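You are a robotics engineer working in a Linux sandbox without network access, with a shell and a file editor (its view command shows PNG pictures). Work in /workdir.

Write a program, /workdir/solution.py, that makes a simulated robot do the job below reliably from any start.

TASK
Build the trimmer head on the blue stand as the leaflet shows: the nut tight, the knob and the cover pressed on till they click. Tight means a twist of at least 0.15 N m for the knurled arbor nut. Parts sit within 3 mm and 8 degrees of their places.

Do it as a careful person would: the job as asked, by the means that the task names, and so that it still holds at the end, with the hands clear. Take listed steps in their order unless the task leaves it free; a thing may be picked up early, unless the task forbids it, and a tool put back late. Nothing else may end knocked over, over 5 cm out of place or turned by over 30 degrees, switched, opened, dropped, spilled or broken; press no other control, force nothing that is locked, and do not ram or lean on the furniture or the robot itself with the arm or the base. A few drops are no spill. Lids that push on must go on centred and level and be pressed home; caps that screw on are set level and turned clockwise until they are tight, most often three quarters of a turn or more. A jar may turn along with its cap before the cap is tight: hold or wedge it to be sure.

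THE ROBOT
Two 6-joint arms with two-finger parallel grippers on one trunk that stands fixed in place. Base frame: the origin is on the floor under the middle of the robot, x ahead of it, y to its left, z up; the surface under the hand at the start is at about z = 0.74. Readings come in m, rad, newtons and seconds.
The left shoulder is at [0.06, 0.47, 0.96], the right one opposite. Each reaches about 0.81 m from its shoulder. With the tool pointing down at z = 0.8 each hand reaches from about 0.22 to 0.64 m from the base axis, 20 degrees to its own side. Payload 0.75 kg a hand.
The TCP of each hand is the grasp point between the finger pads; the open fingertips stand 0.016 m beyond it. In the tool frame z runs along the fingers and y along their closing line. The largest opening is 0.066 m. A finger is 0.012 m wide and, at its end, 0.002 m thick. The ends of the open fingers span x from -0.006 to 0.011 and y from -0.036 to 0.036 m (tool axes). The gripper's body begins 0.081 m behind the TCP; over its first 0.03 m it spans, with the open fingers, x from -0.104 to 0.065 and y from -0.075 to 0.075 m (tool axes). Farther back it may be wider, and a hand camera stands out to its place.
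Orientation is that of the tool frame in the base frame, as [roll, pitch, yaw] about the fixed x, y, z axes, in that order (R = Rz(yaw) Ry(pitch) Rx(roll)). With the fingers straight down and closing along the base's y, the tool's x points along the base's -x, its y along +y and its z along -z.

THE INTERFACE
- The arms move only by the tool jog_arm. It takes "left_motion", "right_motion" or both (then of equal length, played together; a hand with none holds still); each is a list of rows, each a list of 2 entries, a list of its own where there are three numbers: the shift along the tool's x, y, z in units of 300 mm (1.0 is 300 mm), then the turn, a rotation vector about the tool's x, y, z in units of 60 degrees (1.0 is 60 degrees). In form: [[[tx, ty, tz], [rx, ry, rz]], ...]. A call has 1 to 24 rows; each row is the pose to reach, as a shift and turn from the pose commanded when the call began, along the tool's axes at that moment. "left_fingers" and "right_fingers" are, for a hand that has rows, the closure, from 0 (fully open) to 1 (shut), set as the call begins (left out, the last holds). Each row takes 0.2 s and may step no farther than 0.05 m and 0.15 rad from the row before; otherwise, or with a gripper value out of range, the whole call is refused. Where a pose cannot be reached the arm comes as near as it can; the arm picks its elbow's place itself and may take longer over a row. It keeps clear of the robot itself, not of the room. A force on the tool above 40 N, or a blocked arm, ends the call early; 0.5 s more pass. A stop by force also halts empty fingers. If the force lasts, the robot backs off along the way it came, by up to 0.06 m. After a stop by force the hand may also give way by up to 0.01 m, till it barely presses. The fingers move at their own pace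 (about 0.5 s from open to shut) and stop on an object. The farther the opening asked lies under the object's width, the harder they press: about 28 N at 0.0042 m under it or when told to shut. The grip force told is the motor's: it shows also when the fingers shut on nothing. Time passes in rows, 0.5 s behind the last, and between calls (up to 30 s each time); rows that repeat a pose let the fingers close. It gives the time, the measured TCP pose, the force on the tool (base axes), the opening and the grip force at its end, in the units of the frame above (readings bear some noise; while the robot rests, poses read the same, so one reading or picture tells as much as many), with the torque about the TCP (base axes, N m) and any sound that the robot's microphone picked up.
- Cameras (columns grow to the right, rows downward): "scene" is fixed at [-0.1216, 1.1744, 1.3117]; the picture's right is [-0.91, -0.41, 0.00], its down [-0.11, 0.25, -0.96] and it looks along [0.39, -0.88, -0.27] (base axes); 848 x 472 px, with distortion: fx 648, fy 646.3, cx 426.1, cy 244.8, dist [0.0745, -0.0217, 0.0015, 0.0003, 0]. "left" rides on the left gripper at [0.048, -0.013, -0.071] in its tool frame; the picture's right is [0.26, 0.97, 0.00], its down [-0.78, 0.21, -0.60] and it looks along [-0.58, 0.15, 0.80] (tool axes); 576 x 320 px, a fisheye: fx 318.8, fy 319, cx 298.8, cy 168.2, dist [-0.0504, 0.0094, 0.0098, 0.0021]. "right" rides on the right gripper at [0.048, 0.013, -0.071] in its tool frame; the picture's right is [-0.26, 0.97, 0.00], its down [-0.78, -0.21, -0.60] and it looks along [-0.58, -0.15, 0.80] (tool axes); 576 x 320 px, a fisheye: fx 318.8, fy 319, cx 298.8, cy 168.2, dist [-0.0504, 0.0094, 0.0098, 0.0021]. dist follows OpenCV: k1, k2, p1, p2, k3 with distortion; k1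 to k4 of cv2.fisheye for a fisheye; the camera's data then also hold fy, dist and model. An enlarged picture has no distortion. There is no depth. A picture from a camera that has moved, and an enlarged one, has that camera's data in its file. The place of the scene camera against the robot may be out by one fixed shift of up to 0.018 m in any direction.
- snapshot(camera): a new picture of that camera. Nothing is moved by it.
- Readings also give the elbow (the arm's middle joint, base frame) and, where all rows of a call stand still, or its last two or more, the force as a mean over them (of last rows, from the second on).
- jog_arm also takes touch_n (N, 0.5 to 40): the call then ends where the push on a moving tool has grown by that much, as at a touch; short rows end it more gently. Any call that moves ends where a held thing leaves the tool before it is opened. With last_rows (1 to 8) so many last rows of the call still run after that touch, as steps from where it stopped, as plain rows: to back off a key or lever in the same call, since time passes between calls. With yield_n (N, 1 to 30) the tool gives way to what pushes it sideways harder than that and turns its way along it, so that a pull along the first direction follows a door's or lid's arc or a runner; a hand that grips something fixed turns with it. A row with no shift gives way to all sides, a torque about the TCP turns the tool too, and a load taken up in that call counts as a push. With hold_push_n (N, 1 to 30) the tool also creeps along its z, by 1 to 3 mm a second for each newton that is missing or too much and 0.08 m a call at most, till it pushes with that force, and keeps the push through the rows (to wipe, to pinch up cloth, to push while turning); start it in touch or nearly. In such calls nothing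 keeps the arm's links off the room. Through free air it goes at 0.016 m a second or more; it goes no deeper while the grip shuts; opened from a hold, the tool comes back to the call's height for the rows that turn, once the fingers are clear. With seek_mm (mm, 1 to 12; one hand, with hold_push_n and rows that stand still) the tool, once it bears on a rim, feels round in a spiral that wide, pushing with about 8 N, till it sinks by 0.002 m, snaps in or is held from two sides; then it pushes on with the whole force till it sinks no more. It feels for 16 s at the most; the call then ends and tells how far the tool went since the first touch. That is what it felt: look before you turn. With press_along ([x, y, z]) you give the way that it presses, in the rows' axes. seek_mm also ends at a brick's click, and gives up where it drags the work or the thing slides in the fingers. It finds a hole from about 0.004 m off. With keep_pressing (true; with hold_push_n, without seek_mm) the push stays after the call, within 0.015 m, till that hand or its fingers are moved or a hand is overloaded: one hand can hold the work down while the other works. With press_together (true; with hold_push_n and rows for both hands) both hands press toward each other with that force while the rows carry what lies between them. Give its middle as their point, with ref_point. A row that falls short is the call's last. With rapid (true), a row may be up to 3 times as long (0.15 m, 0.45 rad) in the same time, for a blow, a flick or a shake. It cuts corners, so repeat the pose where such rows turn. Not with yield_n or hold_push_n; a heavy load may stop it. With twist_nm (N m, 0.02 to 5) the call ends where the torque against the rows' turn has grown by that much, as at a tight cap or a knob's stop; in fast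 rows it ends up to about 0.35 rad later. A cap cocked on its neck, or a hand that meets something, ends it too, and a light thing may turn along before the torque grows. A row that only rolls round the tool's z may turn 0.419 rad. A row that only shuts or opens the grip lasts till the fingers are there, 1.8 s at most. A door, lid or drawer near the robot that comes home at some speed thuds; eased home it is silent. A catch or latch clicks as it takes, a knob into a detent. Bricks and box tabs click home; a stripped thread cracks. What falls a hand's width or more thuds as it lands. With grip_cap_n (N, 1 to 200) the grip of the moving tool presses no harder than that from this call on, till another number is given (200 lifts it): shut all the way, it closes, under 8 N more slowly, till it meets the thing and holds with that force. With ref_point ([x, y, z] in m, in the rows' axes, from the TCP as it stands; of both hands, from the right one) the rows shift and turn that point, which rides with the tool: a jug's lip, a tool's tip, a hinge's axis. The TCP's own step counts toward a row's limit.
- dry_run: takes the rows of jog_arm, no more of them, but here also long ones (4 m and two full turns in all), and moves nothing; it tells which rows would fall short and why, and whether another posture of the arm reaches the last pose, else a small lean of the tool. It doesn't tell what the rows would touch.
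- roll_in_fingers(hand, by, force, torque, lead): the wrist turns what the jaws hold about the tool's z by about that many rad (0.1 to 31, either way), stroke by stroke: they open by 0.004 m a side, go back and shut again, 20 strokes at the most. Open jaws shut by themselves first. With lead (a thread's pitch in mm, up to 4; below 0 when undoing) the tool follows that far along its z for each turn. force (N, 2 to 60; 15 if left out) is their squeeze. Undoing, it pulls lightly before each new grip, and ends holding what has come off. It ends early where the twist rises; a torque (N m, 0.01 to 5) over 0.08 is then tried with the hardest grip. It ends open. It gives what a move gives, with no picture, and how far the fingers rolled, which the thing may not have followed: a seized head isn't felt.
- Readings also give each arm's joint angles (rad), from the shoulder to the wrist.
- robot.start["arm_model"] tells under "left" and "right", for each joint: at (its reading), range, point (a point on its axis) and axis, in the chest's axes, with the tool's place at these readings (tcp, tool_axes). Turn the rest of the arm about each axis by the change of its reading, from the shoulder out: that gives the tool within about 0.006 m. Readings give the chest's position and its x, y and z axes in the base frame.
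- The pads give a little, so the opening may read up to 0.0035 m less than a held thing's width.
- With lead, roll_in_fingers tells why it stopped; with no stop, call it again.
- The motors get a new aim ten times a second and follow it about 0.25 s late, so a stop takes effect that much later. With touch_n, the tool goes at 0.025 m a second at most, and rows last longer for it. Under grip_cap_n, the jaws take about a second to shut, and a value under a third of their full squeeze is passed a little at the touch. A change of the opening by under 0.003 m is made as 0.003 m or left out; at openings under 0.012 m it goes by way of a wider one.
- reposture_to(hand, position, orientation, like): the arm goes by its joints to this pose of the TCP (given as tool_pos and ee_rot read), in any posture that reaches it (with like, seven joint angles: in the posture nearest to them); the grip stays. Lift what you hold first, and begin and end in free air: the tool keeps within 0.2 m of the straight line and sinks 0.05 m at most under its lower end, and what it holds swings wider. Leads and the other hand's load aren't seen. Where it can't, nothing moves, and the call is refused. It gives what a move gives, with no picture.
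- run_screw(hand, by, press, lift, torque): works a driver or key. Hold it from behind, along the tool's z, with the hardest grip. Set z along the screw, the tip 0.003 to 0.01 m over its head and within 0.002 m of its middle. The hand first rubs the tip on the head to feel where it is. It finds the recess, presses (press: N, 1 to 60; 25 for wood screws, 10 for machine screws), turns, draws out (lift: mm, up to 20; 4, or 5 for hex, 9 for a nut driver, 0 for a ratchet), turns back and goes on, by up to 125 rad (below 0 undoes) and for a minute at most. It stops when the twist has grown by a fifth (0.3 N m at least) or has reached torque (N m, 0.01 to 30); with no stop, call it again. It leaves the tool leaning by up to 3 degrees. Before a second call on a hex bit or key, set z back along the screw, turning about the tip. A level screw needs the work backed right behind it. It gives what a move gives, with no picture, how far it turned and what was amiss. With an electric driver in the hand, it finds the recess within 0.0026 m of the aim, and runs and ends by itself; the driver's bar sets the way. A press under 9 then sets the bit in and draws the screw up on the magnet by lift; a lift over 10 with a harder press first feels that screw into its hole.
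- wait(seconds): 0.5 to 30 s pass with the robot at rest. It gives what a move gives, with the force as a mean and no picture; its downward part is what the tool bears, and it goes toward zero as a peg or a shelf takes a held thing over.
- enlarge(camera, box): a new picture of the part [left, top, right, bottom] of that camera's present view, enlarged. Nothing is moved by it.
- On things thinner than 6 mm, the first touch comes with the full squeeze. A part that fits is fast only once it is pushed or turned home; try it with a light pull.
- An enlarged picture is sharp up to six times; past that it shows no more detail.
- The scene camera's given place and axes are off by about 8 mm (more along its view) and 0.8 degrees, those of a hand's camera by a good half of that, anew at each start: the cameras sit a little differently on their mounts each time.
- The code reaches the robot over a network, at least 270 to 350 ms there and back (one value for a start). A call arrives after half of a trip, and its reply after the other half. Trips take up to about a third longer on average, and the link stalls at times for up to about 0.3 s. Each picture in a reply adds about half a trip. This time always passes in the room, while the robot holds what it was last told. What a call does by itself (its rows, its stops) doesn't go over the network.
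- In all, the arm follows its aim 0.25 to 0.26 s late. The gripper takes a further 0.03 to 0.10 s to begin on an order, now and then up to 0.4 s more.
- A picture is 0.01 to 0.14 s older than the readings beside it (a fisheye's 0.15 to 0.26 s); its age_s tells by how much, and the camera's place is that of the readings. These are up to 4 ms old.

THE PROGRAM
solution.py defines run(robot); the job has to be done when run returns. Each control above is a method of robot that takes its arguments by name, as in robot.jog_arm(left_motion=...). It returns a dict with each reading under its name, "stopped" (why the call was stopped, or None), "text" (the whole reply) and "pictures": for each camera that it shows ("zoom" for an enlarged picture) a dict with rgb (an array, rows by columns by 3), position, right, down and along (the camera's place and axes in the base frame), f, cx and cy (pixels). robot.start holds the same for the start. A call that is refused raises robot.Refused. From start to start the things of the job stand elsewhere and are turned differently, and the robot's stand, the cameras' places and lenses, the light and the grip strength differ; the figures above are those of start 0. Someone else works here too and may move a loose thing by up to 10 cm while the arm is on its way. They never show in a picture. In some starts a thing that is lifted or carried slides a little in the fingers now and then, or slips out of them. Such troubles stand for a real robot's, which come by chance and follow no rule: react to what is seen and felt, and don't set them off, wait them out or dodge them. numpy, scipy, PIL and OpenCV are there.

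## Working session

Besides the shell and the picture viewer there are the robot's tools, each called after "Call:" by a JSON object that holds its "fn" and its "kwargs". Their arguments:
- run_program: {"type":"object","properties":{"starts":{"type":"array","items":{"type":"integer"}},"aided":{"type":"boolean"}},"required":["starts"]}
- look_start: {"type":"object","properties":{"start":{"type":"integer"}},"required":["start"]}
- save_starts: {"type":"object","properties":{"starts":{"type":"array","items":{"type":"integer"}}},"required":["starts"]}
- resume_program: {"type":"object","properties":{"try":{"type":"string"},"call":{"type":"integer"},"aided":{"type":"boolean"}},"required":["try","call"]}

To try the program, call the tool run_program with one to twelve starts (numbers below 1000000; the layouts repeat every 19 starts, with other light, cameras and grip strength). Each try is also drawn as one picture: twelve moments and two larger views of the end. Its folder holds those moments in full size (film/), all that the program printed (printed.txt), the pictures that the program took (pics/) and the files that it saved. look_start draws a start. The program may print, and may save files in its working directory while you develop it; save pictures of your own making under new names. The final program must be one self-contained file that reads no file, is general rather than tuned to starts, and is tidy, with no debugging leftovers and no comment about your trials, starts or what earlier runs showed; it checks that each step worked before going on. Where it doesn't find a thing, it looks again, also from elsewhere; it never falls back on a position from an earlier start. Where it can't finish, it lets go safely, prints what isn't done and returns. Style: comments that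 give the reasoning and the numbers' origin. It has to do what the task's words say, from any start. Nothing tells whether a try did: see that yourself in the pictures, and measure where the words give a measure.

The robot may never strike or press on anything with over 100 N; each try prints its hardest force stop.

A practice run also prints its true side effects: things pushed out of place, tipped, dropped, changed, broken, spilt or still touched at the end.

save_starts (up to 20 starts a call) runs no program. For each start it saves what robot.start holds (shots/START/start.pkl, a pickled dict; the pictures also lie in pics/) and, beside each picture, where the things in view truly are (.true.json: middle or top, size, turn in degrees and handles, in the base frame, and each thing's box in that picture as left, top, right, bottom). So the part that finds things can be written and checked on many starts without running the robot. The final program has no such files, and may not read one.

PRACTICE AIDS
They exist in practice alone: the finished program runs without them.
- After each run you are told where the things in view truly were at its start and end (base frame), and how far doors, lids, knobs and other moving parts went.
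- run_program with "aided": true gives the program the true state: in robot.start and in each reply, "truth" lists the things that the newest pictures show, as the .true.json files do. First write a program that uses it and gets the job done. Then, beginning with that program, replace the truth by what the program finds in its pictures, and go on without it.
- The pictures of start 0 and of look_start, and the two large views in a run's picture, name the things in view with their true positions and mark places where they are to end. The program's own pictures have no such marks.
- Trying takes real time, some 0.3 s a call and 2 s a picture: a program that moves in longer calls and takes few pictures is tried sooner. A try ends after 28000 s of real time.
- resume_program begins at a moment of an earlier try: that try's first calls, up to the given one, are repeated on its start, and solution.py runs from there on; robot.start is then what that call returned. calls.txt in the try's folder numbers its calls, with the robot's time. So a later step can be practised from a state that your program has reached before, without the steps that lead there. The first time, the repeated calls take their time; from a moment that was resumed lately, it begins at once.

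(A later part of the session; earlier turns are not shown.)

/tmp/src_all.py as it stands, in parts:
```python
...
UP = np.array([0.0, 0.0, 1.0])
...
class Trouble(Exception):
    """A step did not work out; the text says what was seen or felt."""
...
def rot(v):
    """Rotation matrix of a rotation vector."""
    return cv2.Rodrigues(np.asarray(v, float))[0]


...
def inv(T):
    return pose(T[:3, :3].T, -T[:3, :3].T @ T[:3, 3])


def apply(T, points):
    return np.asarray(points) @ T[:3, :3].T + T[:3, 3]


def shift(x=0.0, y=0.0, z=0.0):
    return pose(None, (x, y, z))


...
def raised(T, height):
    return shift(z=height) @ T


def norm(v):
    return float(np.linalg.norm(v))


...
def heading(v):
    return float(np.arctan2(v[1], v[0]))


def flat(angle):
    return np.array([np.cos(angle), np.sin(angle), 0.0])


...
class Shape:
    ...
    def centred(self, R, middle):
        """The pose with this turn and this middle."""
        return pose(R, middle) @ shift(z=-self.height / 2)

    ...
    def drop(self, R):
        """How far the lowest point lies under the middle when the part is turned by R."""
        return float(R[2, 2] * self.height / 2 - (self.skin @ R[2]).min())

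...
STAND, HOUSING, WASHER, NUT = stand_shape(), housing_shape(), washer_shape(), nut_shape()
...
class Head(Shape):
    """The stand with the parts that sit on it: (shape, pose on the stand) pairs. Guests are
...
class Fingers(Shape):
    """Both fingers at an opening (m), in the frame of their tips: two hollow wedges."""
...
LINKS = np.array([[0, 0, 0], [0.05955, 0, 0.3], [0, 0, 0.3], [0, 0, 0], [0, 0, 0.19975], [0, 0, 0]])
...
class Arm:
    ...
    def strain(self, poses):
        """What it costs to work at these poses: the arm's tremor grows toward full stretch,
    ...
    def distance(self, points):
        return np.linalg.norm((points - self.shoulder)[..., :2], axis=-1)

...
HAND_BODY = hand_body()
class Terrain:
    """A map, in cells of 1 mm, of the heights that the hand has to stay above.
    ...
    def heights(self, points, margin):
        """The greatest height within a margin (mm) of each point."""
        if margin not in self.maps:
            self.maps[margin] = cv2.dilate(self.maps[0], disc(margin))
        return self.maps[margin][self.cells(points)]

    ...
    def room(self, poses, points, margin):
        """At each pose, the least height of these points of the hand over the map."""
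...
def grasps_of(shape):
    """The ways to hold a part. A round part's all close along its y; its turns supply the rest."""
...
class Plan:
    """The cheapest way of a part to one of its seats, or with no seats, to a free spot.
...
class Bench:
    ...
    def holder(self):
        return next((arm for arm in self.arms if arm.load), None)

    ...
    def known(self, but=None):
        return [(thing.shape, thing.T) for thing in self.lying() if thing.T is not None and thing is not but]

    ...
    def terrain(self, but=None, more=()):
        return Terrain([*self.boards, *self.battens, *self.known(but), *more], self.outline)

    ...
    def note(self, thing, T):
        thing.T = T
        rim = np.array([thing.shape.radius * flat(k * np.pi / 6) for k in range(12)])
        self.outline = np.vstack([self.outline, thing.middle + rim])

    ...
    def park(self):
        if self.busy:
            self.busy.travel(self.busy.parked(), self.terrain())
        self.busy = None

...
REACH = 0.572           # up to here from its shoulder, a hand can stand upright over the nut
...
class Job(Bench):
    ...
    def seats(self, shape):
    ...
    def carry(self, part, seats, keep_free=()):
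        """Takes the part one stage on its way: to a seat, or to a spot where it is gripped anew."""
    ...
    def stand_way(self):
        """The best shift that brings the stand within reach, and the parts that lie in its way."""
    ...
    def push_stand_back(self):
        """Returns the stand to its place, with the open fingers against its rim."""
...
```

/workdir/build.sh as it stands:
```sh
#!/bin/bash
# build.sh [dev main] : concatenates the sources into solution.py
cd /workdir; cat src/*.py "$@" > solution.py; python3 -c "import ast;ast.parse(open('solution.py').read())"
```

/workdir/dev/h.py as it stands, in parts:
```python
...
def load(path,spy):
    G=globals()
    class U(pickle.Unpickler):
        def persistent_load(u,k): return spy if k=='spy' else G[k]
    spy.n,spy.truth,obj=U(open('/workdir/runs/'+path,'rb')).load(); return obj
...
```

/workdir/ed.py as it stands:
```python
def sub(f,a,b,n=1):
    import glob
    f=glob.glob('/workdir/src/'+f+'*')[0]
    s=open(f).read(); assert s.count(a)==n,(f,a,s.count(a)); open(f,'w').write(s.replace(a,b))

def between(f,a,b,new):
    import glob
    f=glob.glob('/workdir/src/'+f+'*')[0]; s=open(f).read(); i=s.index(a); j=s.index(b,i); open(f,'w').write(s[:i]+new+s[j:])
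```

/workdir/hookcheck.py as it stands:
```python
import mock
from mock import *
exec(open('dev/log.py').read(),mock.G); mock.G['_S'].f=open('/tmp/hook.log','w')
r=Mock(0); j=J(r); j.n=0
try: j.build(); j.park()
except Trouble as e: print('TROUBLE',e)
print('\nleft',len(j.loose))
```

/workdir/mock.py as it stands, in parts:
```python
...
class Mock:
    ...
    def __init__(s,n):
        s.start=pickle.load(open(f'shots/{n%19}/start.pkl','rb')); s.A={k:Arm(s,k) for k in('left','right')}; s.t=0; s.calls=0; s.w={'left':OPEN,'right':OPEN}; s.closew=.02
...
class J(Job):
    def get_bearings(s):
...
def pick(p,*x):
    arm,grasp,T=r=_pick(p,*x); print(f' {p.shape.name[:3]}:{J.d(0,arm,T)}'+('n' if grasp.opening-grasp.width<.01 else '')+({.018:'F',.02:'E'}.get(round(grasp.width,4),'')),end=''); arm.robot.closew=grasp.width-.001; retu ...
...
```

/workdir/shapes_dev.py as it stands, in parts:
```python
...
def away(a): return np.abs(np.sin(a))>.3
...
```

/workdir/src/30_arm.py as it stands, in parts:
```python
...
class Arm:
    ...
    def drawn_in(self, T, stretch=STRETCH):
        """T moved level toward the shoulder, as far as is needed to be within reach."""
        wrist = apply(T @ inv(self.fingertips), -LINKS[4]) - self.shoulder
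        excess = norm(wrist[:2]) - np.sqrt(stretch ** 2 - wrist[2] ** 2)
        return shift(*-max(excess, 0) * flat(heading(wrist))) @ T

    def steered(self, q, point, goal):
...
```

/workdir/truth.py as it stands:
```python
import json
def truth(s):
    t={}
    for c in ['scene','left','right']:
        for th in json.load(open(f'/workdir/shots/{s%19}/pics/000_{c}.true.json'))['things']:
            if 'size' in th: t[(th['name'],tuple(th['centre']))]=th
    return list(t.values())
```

View /workdir/runs/039_start1154/film.png

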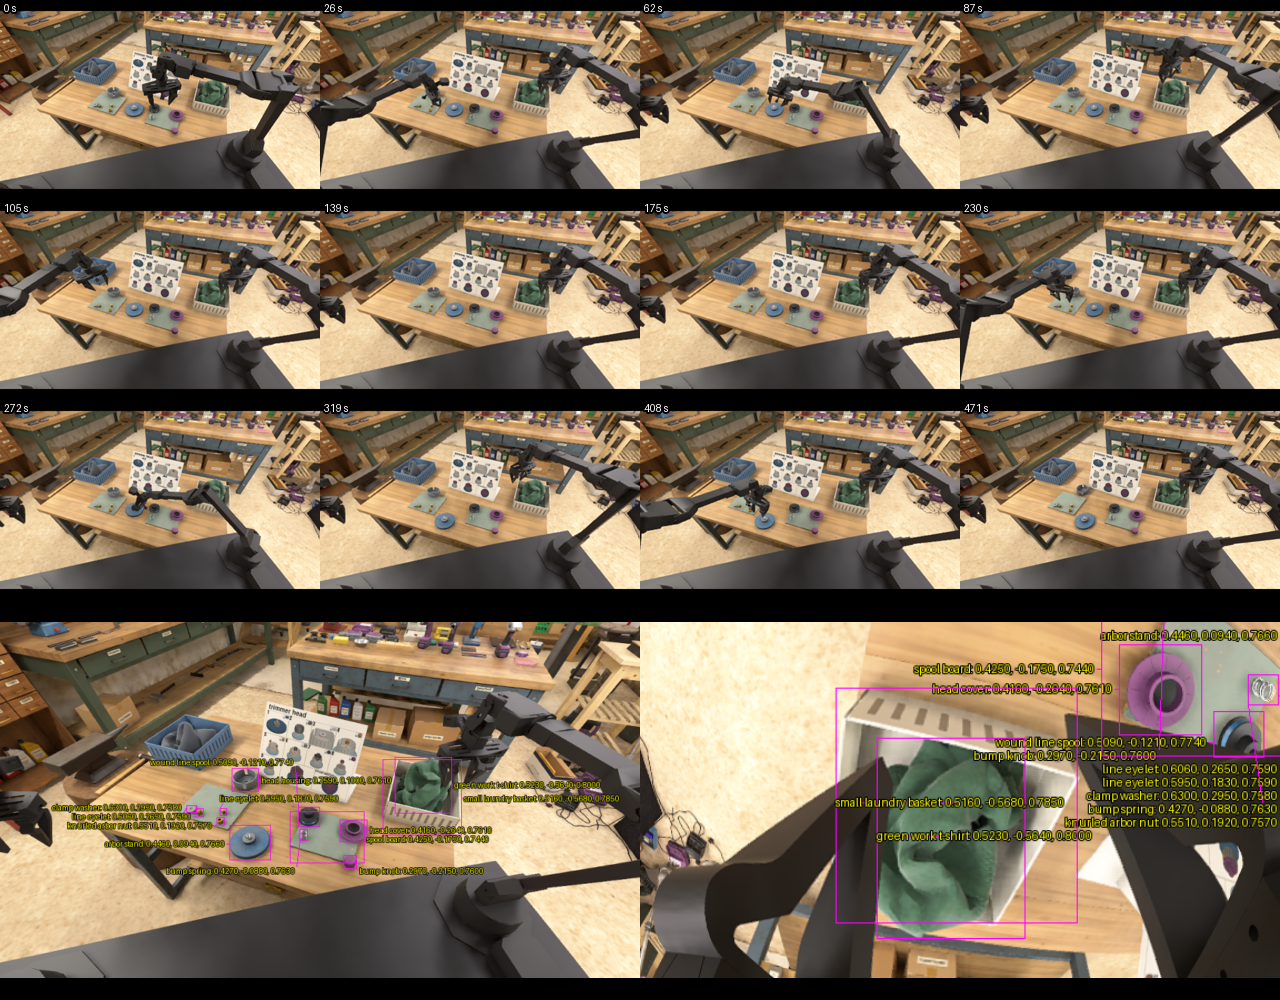

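```bash
cd /workdir && cat > e5.py <<'E'
from ed import sub
sub('30','''        """T moved level toward the shoulder, as far as is needed to be within reach."""
        wrist = apply(T @ inv(self.fingertips), -LINKS[4]) - self.shoulder
        excess = norm(wrist[:2]) - np.sqrt(stretch ** 2 - wrist[2] ** 2)
        return shift(*-max(excess, 0) * flat(heading(wrist))) @ T
''','''        """T moved level toward the shoulder, as far as is needed to be within reach. Low down,
        that ends where the shoulder's range lets the elbow sink no more."""
        wrist = apply(T @ inv(self.fingertips), -LINKS[4]) - self.shoulder
        elbow = rot([0, self.limits[1, 1] + self.offsets[1] - 0.015, 0]) @ LINKS[1]
        reach = min(np.sqrt(stretch ** 2 - wrist[2] ** 2),
                    elbow[0] + np.sqrt(LINKS[2, 2] ** 2 - max(elbow[2] - wrist[2], 0) ** 2))
        return shift(*min(reach - norm(wrist[:2]), 0) * flat(heading(wrist))) @ T
''')
E
PYTHONPATH=. python3 e5.py; for r in 031 032 033 034 036 037 038 039; do grep -h -c "is not where it wa" runs/${r}_start*/log.txt | tr '\n' ' '; echo; done; grep -h -A6 "## .*is not where it wa" runs/03[6-9]_start*/log.txt | grep -E "##|examine" | cut -c1-150 | head -50
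```

```text
0 10 1 0 1 0 1 3 1 2 2 0 
0 0 0 0 2 0 0 0 2 2 2 0 
0 0 2 2 0 0 0 0 0 0 2 0 
2 0 0 2 0 2 0 3 0 0 0 0 
0 0 0 0 0 0 0 0 0 0 0 0 
0 0 0 0 0 2 2 0 0 0 0 0 
2 0 0 0 0 0 0 0 0 0 0 0 
0 0 0 0 0 0 2 0 0 2 0 0 
[259 634] ## !259 eyelet is not where it was!
[265 658]   examine [478. -34. 755.] eye0.81/196 nut0.62/76 nut0.63/78 yes
[167 451] ## !167 washer is not where it was!
[171 459]   examine [254.  -74.  746.5] was0.83/182 spr0.18/192 spr0.19/195 spr0.23/136 spr0.27/138 yes
[326 781] ## !326 eyelet is not where it was!
[330 793]   examine [290. 164. 755.] eye0.63/195 nut0.32/128 nut0.36/76 yes
[326 789] ## !326 spring is not where it was!
[330 800]   examine [ 360. -120.  759.] spr0.64/205 spr0.64/205 yes
[125 346] ## !125 housing is not where it wa!
[130 360]   examine [768.  96. 765.] hou0.61/494 hou0.79/508 yes
```

```bash
cd /workdir && cat > t52.py <<'E'
import mock,sys,time
from mock import *
Plan.pick=mock._pick
Trouble.__init__=lambda s,m: Exception.__init__(s,m)
rng=np.random.default_rng(int(sys.argv[1]))
bad=tot=0
for n in map(int,sys.argv[2:]):
    for k in range(9):
      for rep in range(2):
        r=Mock(n); j=J(r); j.n=n; j.get_bearings()
        # stand drawn near
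        if min(a.distance(j.head.middle) for a in j.arms)>=REACH:
            way,_=j.stand_way(); j.note(j.head,shift(*way)@j.head.T)
        for p in list(j.loose[:k]):
            seat=j.seats(p.shape)[0]
            if p.shape is NUT: seat=raised(seat,-.009)
            j.loose.remove(p); j.head.shape=Head(j.head.shape.members+[(p.shape,inv(j.head.T)@seat)])
        part=j.loose[0]; ter=j.terrain(part)
        for _ in range(200):
            d=rng.uniform(.05,.1)*flat(rng.uniform(0,6.28)); c=part.middle+d
            ring=np.array([c+s*(part.shape.radius+.004)*flat(a) for s in(0,.5,1) for a in np.arange(0,6.28,.3)])
            t2=Terrain([*j.boards,*j.known(part)],np.vstack([j.outline,ring]))
            h=t2.heights(ring,1)
            if np.ptp(h)<.001 and h[0]<.751: break
        else: continue
        R=rot(UP*rng.uniform(-.5,.5))@part.T[:3,:3]
        j.note(part,part.shape.centred(R,np.r_[c[:2],h[0]+part.shape.drop(R)]))
        tot+=1
        try:
            plan=Plan(j.arms,part.shape,j.terrain(part),j.seats(part.shape)); plan.pick(part.T,j.terrain(part),[])
        except Trouble as e:
            bad+=1; print(n,part.shape.name,part.middle,[round(float(a.distance(part.middle)),3) for a in j.arms],'lying' if abs(R[2,2])<.5 else '',flush=True)
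print(bad,tot)
E
(timeout 560 python3 t52.py 1 0 1 2 3 4 5 6 7 8 9 > o1.txt 2>&1 &) ; timeout 560 python3 t52.py 2 10 11 12 13 14 15 16 17 18 > o2.txt 2>&1; sleep 15; cat o1.txt o2.txt
```

```text
11 eyelet [ 0.454 -0.023  0.745] [0.631, 0.596] lying
12 eyelet [ 0.62  -0.117  0.749] [0.811, 0.662] lying
14 housing [0.821 0.184 0.761] [0.813, 1.003] 
14 housing [0.796 0.114 0.761] [0.818, 0.939] 
4 162
```

```bash
cd /workdir && sleep 20; cat o1.txt; python3 - <<'E'
from truth import truth
for n in (11,12):
    for t in truth(n): print(n,t['name'],t['centre'],t['yaw'],t['tilt'])
E
```

```text
0 180
11 arbor stand [0.349, -0.038, 0.766] 19.0 0
11 head housing [0.422, 0.274, 0.77] 1.0 0
11 line eyelet [0.483, 0.053, 0.745] -174.0 90
11 line eyelet [0.328, 0.128, 0.759] 114.0 0
11 clamp washer [0.308, 0.233, 0.758] -85.0 0
11 bump spring [0.321, -0.259, 0.763] -119.0 0
11 wound line spool [0.406, -0.185, 0.774] 140.0 0
11 knurled arbor nut [0.399, 0.149, 0.757] -152.0 0
11 bump knob [0.325, -0.377, 0.76] -179.0 0
11 head cover [0.447, -0.328, 0.761] -87.0 0
11 spool board [0.409, -0.278, 0.744] -87.0 0
11 housing board [0.371, 0.178, 0.748] -85.0 0
11 trimmer head leaflet [0.655, -0.031, 0.873] -88.0 0
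12 arbor stand [0.477, -0.2, 0.766] -31.0 0
12 head housing [0.541, 0.044, 0.77] 108.0 0
12 line eyelet [0.563, -0.094, 0.749] -110.0 90
12 line eyelet [0.379, -0.044, 0.759] 114.0 0
12 clamp washer [0.439, 0.113, 0.758] -104.0 0
12 bump spring [0.261, -0.465, 0.763] -97.0 0
12 wound line spool [0.419, -0.321, 0.774] -16.0 0
12 knurled arbor nut [0.452, -0.081, 0.748] -68.0 0
12 bump knob [0.3, -0.42, 0.76] -104.0 0
12 head cover [0.406, -0.53, 0.758] 158.0 8
12 housing board [0.48, 0.04, 0.748] -104.0 0
12 spool board [0.365, -0.405, 0.744] -104.0 0
```

```bash
cd /workdir && sed -e 's/bad+=1; print(/bad+=1; pickle.dump((n,k,part.T,j.head.T),open(f"bad_{n}_{k}.pkl","wb")); st=part.T[None]; here=handling_costs(j.arms,j.terrain(part),st,plan.grasps); print("here",np.isfinite(here).sum(),"held",np.isfinite(plan.once_held()).sum(),len(plan.places),part.T); print(/' t52.py > t53.py && timeout 560 python3 t53.py 2 10 11 12
```

```text
here 0 held 1072 2596 [[ 0.    -0.758  0.652  0.448]
 [-0.    -0.652 -0.758 -0.015]
 [ 1.     0.    -0.     0.745]
 [ 0.     0.     0.     1.   ]]
11 eyelet [ 0.454 -0.023  0.745] [0.631, 0.596] lying
here 0 held 1104 2596 [[ 0.233  0.     0.973  0.61 ]
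 [ 0.973  0.    -0.233 -0.114]
 [-0.     1.    -0.     0.749]
 [ 0.     0.     0.     1.   ]]
12 eyelet [ 0.62  -0.117  0.749] [0.811, 0.662] lying
2 54
```

```bash
cd /workdir && ls bad_*; cat > t54.py <<'E'
import mock,sys,time
from mock import *
Plan.pick=mock._pick
n,k,T,H=pickle.load(open(sys.argv[1],'rb'))
r=Mock(n); j=J(r); j.n=n; j.get_bearings(); j.note(j.head,H)
for p in list(j.loose[:k]):
    seat=j.seats(p.shape)[0]
    if p.shape is NUT: seat=raised(seat,-.009)
    j.loose.remove(p); j.head.shape=Head(j.head.shape.members+[(p.shape,inv(j.head.T)@seat)])
part=j.loose[0]; j.note(part,T); ter=j.terrain(part)
gs=grasps_of(part.shape); P=T@np.array([g.G for g in gs])
for g,p in zip(gs,P):
    if -p[2,2]>.47 and abs(p[2,1])<.35:
        s=[a.strain(p[None])[0] for a in j.arms]
        if np.isfinite(min(s)): print(g.width,g.cost,p[:3,2],p[:3,0],np.round(s,1),'body',ter.room(p[None],HAND_BODY,5)*1e3,'fing',ter.room(p[None],Fingers(g.opening).skin,1)*1e3,p[:3,3])
E
python3 t54.py bad_11_*.pkl; echo; python3 t54.py bad_12_*.pkl; grep -n -A22 "^class Fingers" src/*.py
```

```text
bad_11_3.pkl
bad_12_3.pkl
0.018000000000000002 0.0 [-0.223  0.259 -0.94 ] [ 0.612 -0.713 -0.342] [inf 3.9] body [-81.272] fing [0.454] [ 0.454 -0.022  0.742]
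0.018000000000000002 0.6 [-0.223  0.259 -0.94 ] [ 0.612 -0.713 -0.342] [inf  3.] body [-81.31] fing [3.272] [ 0.454 -0.023  0.745]
0.018000000000000002 0.0 [-0.326  0.379 -0.866] [ 0.564 -0.657 -0.5  ] [ inf 15.1] body [-119.497] fing [-0.123] [ 0.453 -0.022  0.742]
0.018000000000000002 0.6 [-0.326  0.379 -0.866] [ 0.564 -0.657 -0.5  ] [ inf 12.8] body [-119.194] fing [2.475] [ 0.454 -0.023  0.745]
0.018000000000000002 0.0 [-0.326  0.379 -0.866] [-0.564  0.657  0.5  ] [ inf 18.7] body [-209.156] fing [-4.93] [ 0.453 -0.022  0.742]
0.018000000000000002 0.6 [-0.326  0.379 -0.866] [-0.564  0.657  0.5  ] [ inf 16.1] body [-209.416] fing [-5.189] [ 0.454 -0.023  0.745]
0.018000000000000002 0.0 [-0.223  0.259 -0.94 ] [-0.612  0.713  0.342] [inf 4.5] body [-173.823] fing [0.454] [ 0.454 -0.022  0.742]
0.018000000000000002 0.6 [-0.223  0.259 -0.94 ] [-0.612  0.713  0.342] [inf 3.4] body [-173.861] fing [3.272] [ 0.454 -0.023  0.745]
0.018000000000000002 0.0 [-0.114  0.132 -0.985] [-0.642  0.747  0.174] [inf 3.2] body [-131.516] fing [1.168] [ 0.454 -0.023  0.742]
0.018000000000000002 0.6 [-0.114  0.132 -0.985] [-0.642  0.747  0.174] [inf 2.5] body [-128.562] fing [4.123] [ 0.454 -0.023  0.745]
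0.018000000000000002 0.0 [ 0.222 -0.259 -0.94 ] [-0.613  0.713 -0.342] [0.3 inf] body [1.125] fing [-16.722] [ 0.455 -0.024  0.742]
0.018000000000000002 0.6 [ 0.222 -0.259 -0.94 ] [-0.613  0.713 -0.342] [0.2 inf] body [3.945] fing [-13.902] [ 0.454 -0.023  0.745]
0.018000000000000002 0.0 [ 0.325 -0.379 -0.866] [-0.565  0.657 -0.5  ] [0.2 inf] body [-15.658] fing [-33.246] [ 0.455 -0.024  0.742]
0.018000000000000002 0.6 [ 0.325 -0.379 -0.866] [-0.565  0.657 -0.5  ] [0.2 inf] body [-13.06] fing [-30.647] [ 0.454 -0.023  0.745]
0.018000000000000002 0.0 [ 0.373 -0.435 -0.819] [-0.534  0.621 -0.573] [0.9 inf] body [-24.671] fing [-31.893] [ 0.455 -0.024  0.743]
0.018000000000000002 0.6 [ 0.373 -0.435 -0.819] [-0.534  0.621 -0.573] [0.9 inf] body [-22.213] fing [-35.761] [ 0.454 -0.023  0.745]
0.02 0.0 [ 0.379  0.326 -0.866] [0.657 0.564 0.5  ] [inf 0.9] body [-38.157] fing [-24.93] [ 0.455 -0.022  0.742]
0.02 0.6 [ 0.379  0.326 -0.866] [0.657 0.564 0.5  ] [inf 0.9] body [-35.559] fing [-22.332] [ 0.454 -0.023  0.745]
0.02 0.0 [ 0.131  0.113 -0.985] [-0.747 -0.642 -0.173] [inf 0.3] body [-42.912] fing [-0.587] [ 0.455 -0.023  0.742]
0.02 0.6 [ 0.131  0.113 -0.985] [-0.747 -0.642 -0.173] [inf 0.3] body [-37.101] fing [2.367] [ 0.454 -0.023  0.745]
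0.02 0.0 [ 0.259  0.223 -0.94 ] [-0.713 -0.612 -0.342] [inf  0.] body [-15.811] fing [-9.236] [ 0.455 -0.022  0.742]
0.02 0.6 [ 0.259  0.223 -0.94 ] [-0.713 -0.612 -0.342] [inf  0.] body [-12.992] fing [-6.416] [ 0.454 -0.023  0.745]
0.02 0.0 [ 0.379  0.326 -0.866] [-0.657 -0.564 -0.5  ] [inf 0.6] body [-31.276] fing [-33.254] [ 0.455 -0.022  0.742]
0.02 0.6 [ 0.379  0.326 -0.866] [-0.657 -0.564 -0.5  ] [inf 0.6] body [-28.678] fing [-34.862] [ 0.454 -0.023  0.745]

0.01 0.0 [ 0.842 -0.201 -0.5  ] [ 0.486 -0.116  0.866] [inf 2.1] body [-108.159] fing [3.127] [ 0.622 -0.117  0.748]
0.01 0.6 [ 0.842 -0.201 -0.5  ] [ 0.486 -0.116  0.866] [inf 0.9] body [-106.659] fing [4.627] [ 0.62  -0.117  0.749]
0.01 0.0 [ 0.797 -0.19  -0.574] [ 0.558 -0.133  0.819] [inf 0.5] body [-96.153] fing [3.143] [ 0.622 -0.117  0.747]
0.01 0.6 [ 0.797 -0.19  -0.574] [ 0.558 -0.133  0.819] [inf 0.4] body [-94.432] fing [4.864] [ 0.62  -0.117  0.749]
0.01 0.0 [ 0.745 -0.178 -0.643] [ 0.625 -0.149  0.766] [inf 0.6] body [-83.896] fing [3.203] [ 0.622 -0.117  0.747]
0.01 0.6 [ 0.745 -0.178 -0.643] [ 0.625 -0.149  0.766] [inf 0.5] body [-81.967] fing [5.132] [ 0.62  -0.117  0.749]
0.01 0.0 [ 0.688 -0.164 -0.707] [ 0.688 -0.164  0.707] [inf 0.7] body [-71.479] fing [3.308] [ 0.622 -0.117  0.747]
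0.01 0.6 [ 0.688 -0.164 -0.707] [ 0.688 -0.164  0.707] [inf 0.7] body [-69.358] fing [5.429] [ 0.62  -0.117  0.749]
0.01 0.0 [ 0.625 -0.149 -0.766] [ 0.745 -0.178  0.643] [inf  1.] body [-58.998] fing [3.456] [ 0.621 -0.117  0.747]
0.01 0.6 [ 0.625 -0.149 -0.766] [ 0.745 -0.178  0.643] [inf 0.9] body [-56.7] fing [5.754] [ 0.62  -0.117  0.749]
0.01 0.0 [ 0.558 -0.133 -0.819] [ 0.797 -0.19   0.574] [inf 1.9] body [-46.547] fing [3.646] [ 0.621 -0.117  0.747]
0.01 0.6 [ 0.558 -0.133 -0.819] [ 0.797 -0.19   0.574] [inf 1.3] body [-44.089] fing [6.104] [ 0.62  -0.117  0.749]
0.01 0.0 [ 0.486 -0.116 -0.866] [ 0.842 -0.201  0.5  ] [ inf 13.3] body [-34.221] fing [3.877] [ 0.621 -0.117  0.746]
0.01 0.6 [ 0.486 -0.116 -0.866] [ 0.842 -0.201  0.5  ] [inf 8.5] body [-31.623] fing [6.475] [ 0.62  -0.117  0.749]
0.01 0.0 [ 0.558 -0.133 -0.819] [-0.797  0.19  -0.574] [inf 3.3] body [-20.737] fing [3.646] [ 0.621 -0.117  0.747]
0.01 0.6 [ 0.558 -0.133 -0.819] [-0.797  0.19  -0.574] [inf 1.7] body [-18.28] fing [6.104] [ 0.62  -0.117  0.749]
0.01 0.0 [ 0.625 -0.149 -0.766] [-0.745  0.178 -0.643] [inf  1.] body [-30.073] fing [3.456] [ 0.621 -0.117  0.747]
0.01 0.6 [ 0.625 -0.149 -0.766] [-0.745  0.178 -0.643] [inf 0.9] body [-27.775] fing [5.754] [ 0.62  -0.117  0.749]
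0.01 0.0 [ 0.688 -0.164 -0.707] [-0.688  0.164 -0.707] [inf 0.8] body [-39.66] fing [3.308] [ 0.622 -0.117  0.747]
0.01 0.6 [ 0.688 -0.164 -0.707] [-0.688  0.164 -0.707] [inf 0.7] body [-37.539] fing [5.429] [ 0.62  -0.117  0.749]
0.01 0.0 [ 0.745 -0.178 -0.643] [-0.625  0.149 -0.766] [inf 0.6] body [-49.425] fing [3.203] [ 0.622 -0.117  0.747]
0.01 0.6 [ 0.745 -0.178 -0.643] [-0.625  0.149 -0.766] [inf 0.6] body [-47.496] fing [5.132] [ 0.62  -0.117  0.749]
0.01 0.0 [ 0.797 -0.19  -0.574] [-0.558  0.133 -0.819] [inf 0.6] body [-59.292] fing [3.143] [ 0.622 -0.117  0.747]
0.01 0.6 [ 0.797 -0.19  -0.574] [-0.558  0.133 -0.819] [inf 0.5] body [-55.572] fing [4.864] [ 0.62  -0.117  0.749]
0.01 0.0 [ 0.842 -0.201 -0.5  ] [-0.486  0.116 -0.866] [inf 1.2] body [-69.188] fing [3.127] [ 0.622 -0.117  0.748]
0.01 0.6 [ 0.842 -0.201 -0.5  ] [-0.486  0.116 -0.866] [inf 0.6] body [-65.688] fing [4.627] [ 0.62  -0.117  0.749]
0.02 0.0 [ 0.201  0.842 -0.5  ] [0.116 0.486 0.866] [inf 0.5] body [-217.534] fing [-72.425] [ 0.62  -0.114  0.748]
0.02 0.6 [ 0.201  0.842 -0.5  ] [0.116 0.486 0.866] [inf 0.3] body [-217.167] fing [-70.354] [ 0.62  -0.117  0.749]
0.02 0.0 [ 0.19   0.797 -0.574] [0.133 0.558 0.819] [inf 0.4] body [-206.662] fing [-63.581] [ 0.62  -0.114  0.747]
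0.02 0.6 [ 0.19   0.797 -0.574] [0.133 0.558 0.819] [inf 0.4] body [-207.799] fing [-60.137] [ 0.62  -0.117  0.749]
0.02 0.0 [ 0.178  0.745 -0.643] [0.149 0.625 0.766] [inf 0.5] body [-197.262] fing [-51.467] [ 0.62  -0.114  0.747]
0.02 0.6 [ 0.178  0.745 -0.643] [0.149 0.625 0.766] [inf 0.4] body [-195.333] fing [-53.539] [ 0.62  -0.117  0.749]
0.02 0.0 [ 0.164  0.688 -0.707] [0.164 0.688 0.707] [inf 0.6] body [-183.131] fing [-43.575] [ 0.62  -0.115  0.747]
0.02 0.6 [ 0.164  0.688 -0.707] [0.164 0.688 0.707] [inf 0.6] body [-183.286] fing [-43.73] [ 0.62  -0.117  0.749]
0.02 0.0 [ 0.149  0.625 -0.766] [0.178 0.745 0.643] [inf 0.8] body [-170.65] fing [-34.82] [ 0.62  -0.115  0.747]
0.02 0.6 [ 0.149  0.625 -0.766] [0.178 0.745 0.643] [inf 0.8] body [-170.628] fing [-31.959] [ 0.62  -0.117  0.749]
0.02 0.0 [ 0.133  0.558 -0.819] [0.191 0.797 0.574] [inf 1.2] body [-157.056] fing [-26.413] [ 0.62  -0.115  0.747]
0.02 0.6 [ 0.133  0.558 -0.819] [0.191 0.797 0.574] [inf 1.1] body [-157.456] fing [-22.233] [ 0.62  -0.117  0.749]
0.02 0.0 [ 0.116  0.486 -0.866] [0.201 0.842 0.5  ] [inf 7.2] body [-145.873] fing [-15.535] [ 0.62  -0.115  0.746]
0.02 0.6 [ 0.116  0.486 -0.866] [0.201 0.842 0.5  ] [inf 4.1] body [-144.989] fing [-15.214] [ 0.62  -0.117  0.749]
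0.02 0.0 [ 0.116  0.486 -0.866] [-0.201 -0.842 -0.5  ] [ inf 13.2] body [-106.257] fing [-8.508] [ 0.62  -0.115  0.746]
0.02 0.6 [ 0.116  0.486 -0.866] [-0.201 -0.842 -0.5  ] [inf 8.4] body [-104.222] fing [-7.044] [ 0.62  -0.117  0.749]
0.02 0.0 [ 0.133  0.558 -0.819] [-0.191 -0.797 -0.574] [inf 1.4] body [-115.835] fing [-16.965] [ 0.62  -0.115  0.747]
0.02 0.6 [ 0.133  0.558 -0.819] [-0.191 -0.797 -0.574] [inf 1.2] body [-115.672] fing [-13.791] [ 0.62  -0.117  0.749]
0.02 0.0 [ 0.149  0.625 -0.766] [-0.178 -0.745 -0.643] [inf 0.9] body [-126.894] fing [-25.857] [ 0.62  -0.115  0.747]
0.02 0.6 [ 0.149  0.625 -0.766] [-0.178 -0.745 -0.643] [inf 0.8] body [-126.873] fing [-23.559] [ 0.62  -0.117  0.749]
0.02 0.0 [ 0.164  0.688 -0.707] [-0.164 -0.688 -0.707] [inf 0.6] body [-138.758] fing [-35.152] [ 0.62  -0.115  0.747]
0.02 0.6 [ 0.164  0.688 -0.707] [-0.164 -0.688 -0.707] [inf 0.6] body [-135.494] fing [-32.459] [ 0.62  -0.117  0.749]
0.02 0.0 [ 0.178  0.745 -0.643] [-0.149 -0.625 -0.766] [inf 0.5] body [-147.379] fing [-43.047] [ 0.62  -0.114  0.747]
0.02 0.6 [ 0.178  0.745 -0.643] [-0.149 -0.625 -0.766] [inf 0.5] body [-148.308] fing [-41.119] [ 0.62  -0.117  0.749]
0.02 0.0 [ 0.19   0.797 -0.574] [-0.133 -0.558 -0.819] [inf 0.5] body [-157.247] fing [-50.656] [ 0.62  -0.114  0.747]
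0.02 0.6 [ 0.19   0.797 -0.574] [-0.133 -0.558 -0.819] [inf 0.4] body [-158.946] fing [-52.355] [ 0.62  -0.117  0.749]
0.02 0.0 [ 0.201  0.842 -0.5  ] [-0.116 -0.486 -0.866] [inf 0.5] body [-167.143] fing [-61.341] [ 0.62  -0.114  0.748]
0.02 0.6 [ 0.201  0.842 -0.5  ] [-0.116 -0.486 -0.866] [inf 0.4] body [-169.063] fing [-60.403] [ 0.62  -0.117  0.749]
src/15_parts.py:184:class Fingers(Shape):
src/15_parts.py-185-    """Both fingers at an opening (m), in the frame of their tips: two hollow wedges."""
src/15_parts.py-186-
src/15_parts.py-187-    def __init__(self, opening):
src/15_parts.py-188-        super().__init__("fingers", "black", 1.3, fold=1)
src/15_parts.py-189-        self.half = opening / MM / 2
src/15_parts.py-190-        self.height, self.extent = 0, 0.12
src/15_parts.py-191-        for side in (-1, 1):
src/15_parts.py-192-            def corner(x, z, out=0.0):
src/15_parts.py-193-                return x, side * (self.half + out - 0.097 * z), z
src/15_parts.py-194-            self.path(corner(-22.65, -51), corner(-5.05, 0), corner(5.05, 0), corner(14.25, -46))
src/15_parts.py-195-            self.path(corner(-12.61, -51), corner(-1.08, -17.78), corner(4.62, -46))
src/15_parts.py-196-            self.path(corner(5.05, 0, 1.65), corner(14.53, -46, 16.95))
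src/15_parts.py-197-
src/15_parts.py-198-    @staticmethod
src/15_parts.py-199-    def section(back):
src/15_parts.py-200-        """A wedge's bounds in x, and in y outward from the pad, so far behind its tip."""
src/15_parts.py-201-        return -5.05 - 0.345 * back, 5.05 + 0.2 * back, 0.097 * back, 1.65 + 0.38 * back
src/15_parts.py-202-
src/15_parts.py-203-    @cached_property
src/15_parts.py-204-    def skin(self):
src/15_parts.py-205-        back = np.r_[0:60:2.5, 60:100:8]
src/15_parts.py-206-        far, near, inner, outer = self.section(back)
```

```bash
cd /workdir && rm -f bad_* o1.txt o2.txt && cat > e5.py <<'E'
from ed import sub
sub('80','''        """Puts down what a hand holds, on a free spot if there is one, and takes the hands away."""
        for _ in range(3):
            with suppress(*self.mishaps):
                if self.holder:
                    self.carry(self.holder.load, [])
                return self.park()
''','''        """Puts down what a hand holds, returns the stand to its place and takes the hands away."""
        for _ in range(4):
            with suppress(*self.mishaps):
                if self.holder:
                    self.carry(self.holder.load, [])
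                if self.head.T is None or self.push_stand_back():
                    break
        with suppress(*self.mishaps):
            self.park()
''')
E
PYTHONPATH=. python3 e5.py && (python3 mock.py 9 14 3 > o1.txt & python3 mock.py 12 5 11 > o2.txt; wait); cat o1.txt o2.txt; ./build.sh dev/log.py && python3 hookcheck.py
```

```text
9: hou:l40°58>40°55 was:l0°48_0°52 was:r0°52>0°43 nut:r20°57>20°50 eye:l45°57F_45°48 eye:r45°54F_45°52 eye:r0°53>0°43 eye:r0°53>0°44 spr:r10°26>11°47 spo:r0°37>1°44 kno:r10°23>11°48 cov:r0°32>1°44  T=1264 calls=502 cpu=57
14: [shove r40°56 [-0.09  0.06]] hou:l45°58>45°52 was:l10°57>10°51 nut:l10°53>10°51 eye:l10°55>10°51 eye:l20°57>20°48 spr:r35°49>35°55 spo:r40°51>40°55 kno:r40°41>40°54 cov:r40°46>40°54 [shove l11°43 [ 0.101 -0.066]] [shove l11°45 [ 0.088 -0.057]] [shove l11°47 [ 0.074 -0.048]] [shove l18°46 [ 0.061 -0.04 ]] [shove l18°47 [ 0.047 -0.031]] [shove l18°49 [ 0.033 -0.022]]  T=1524 calls=615 cpu=49
3: [shove r20°54 [-0.08  0.  ]] hou:l20°47>20°54 was:l20°37>20°54 nut:l20°47>20°54 eye:l20°52>20°54 eye:l0°49_0°51 eye:r10°54>10°49 spr:r10°40>9°52 spo:r20°53>20°48 kno:r10°38>10°52 cov:r10°46>10°52 [shove r11°49 [0.09  0.002]] [shove r6°50 [0.068 0.006]] [shove r6°50 [0.046 0.01 ]]  T=1436 calls=580 cpu=45
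12: hou:r30°59>30°44 was:l0°52_0°55 was:r0°54>0°50 nut:r0°55>0°50 eye:r30°58_30°53 eye:l45°50_45°53 eye:r0°41>0°48 eye:r10°50>10°49 spr:r10°24>11°54 spo:r0°39>1°51 kno:r10°28>11°54 cov:r0°35>0°51  T=1448 calls=559 cpu=60
5: eye:l0°52F_0°51 [shove l30°57 [-0.15 -0.01]] hou:l0°48>0°54 was:l10°33>10°52 nut:l10°44>10°52 eye:l10°53F_10°39 eye:l45°49F_45°52 eye:l0°44>0°51 eye:l30°52>30°56 spr:r30°50>30°52 spo:r30°54>30°52 kno:r30°46>30°52 cov:r30°53>30°52 [shove l26°47 [0.159 0.01 ]]  T=1502 calls=615 cpu=60
11: hou:l10°37>10°53 was:l10°33>10°55 nut:l20°42>20°52 eye:l10°58E_10°52 eye:l45°52F_45°51 eye:l10°36>10°55 eye:l20°42>20°53 spr:r0°34>1°53 spo:r0°45>1°53 kno:r0°28>1°53 cov:r0°42>0°53  T=1308 calls=501 cpu=41
 [shove l20°55 [-0.  0.]] hou:l10°49>10°51 was:l10°37>10°51 nut:l10°46>10°51 eye:l0°35F_0°44 eye:l45°46F_45°38 eye:l0°48>0°52 eye:l10°50>10°56 spr:r30°41>30°53 spo:r30°43>30°53 kno:l20°55>20°48 cov:r30°39>30°53 [shove l6°46 [ 0. -0.]]
left 0
```

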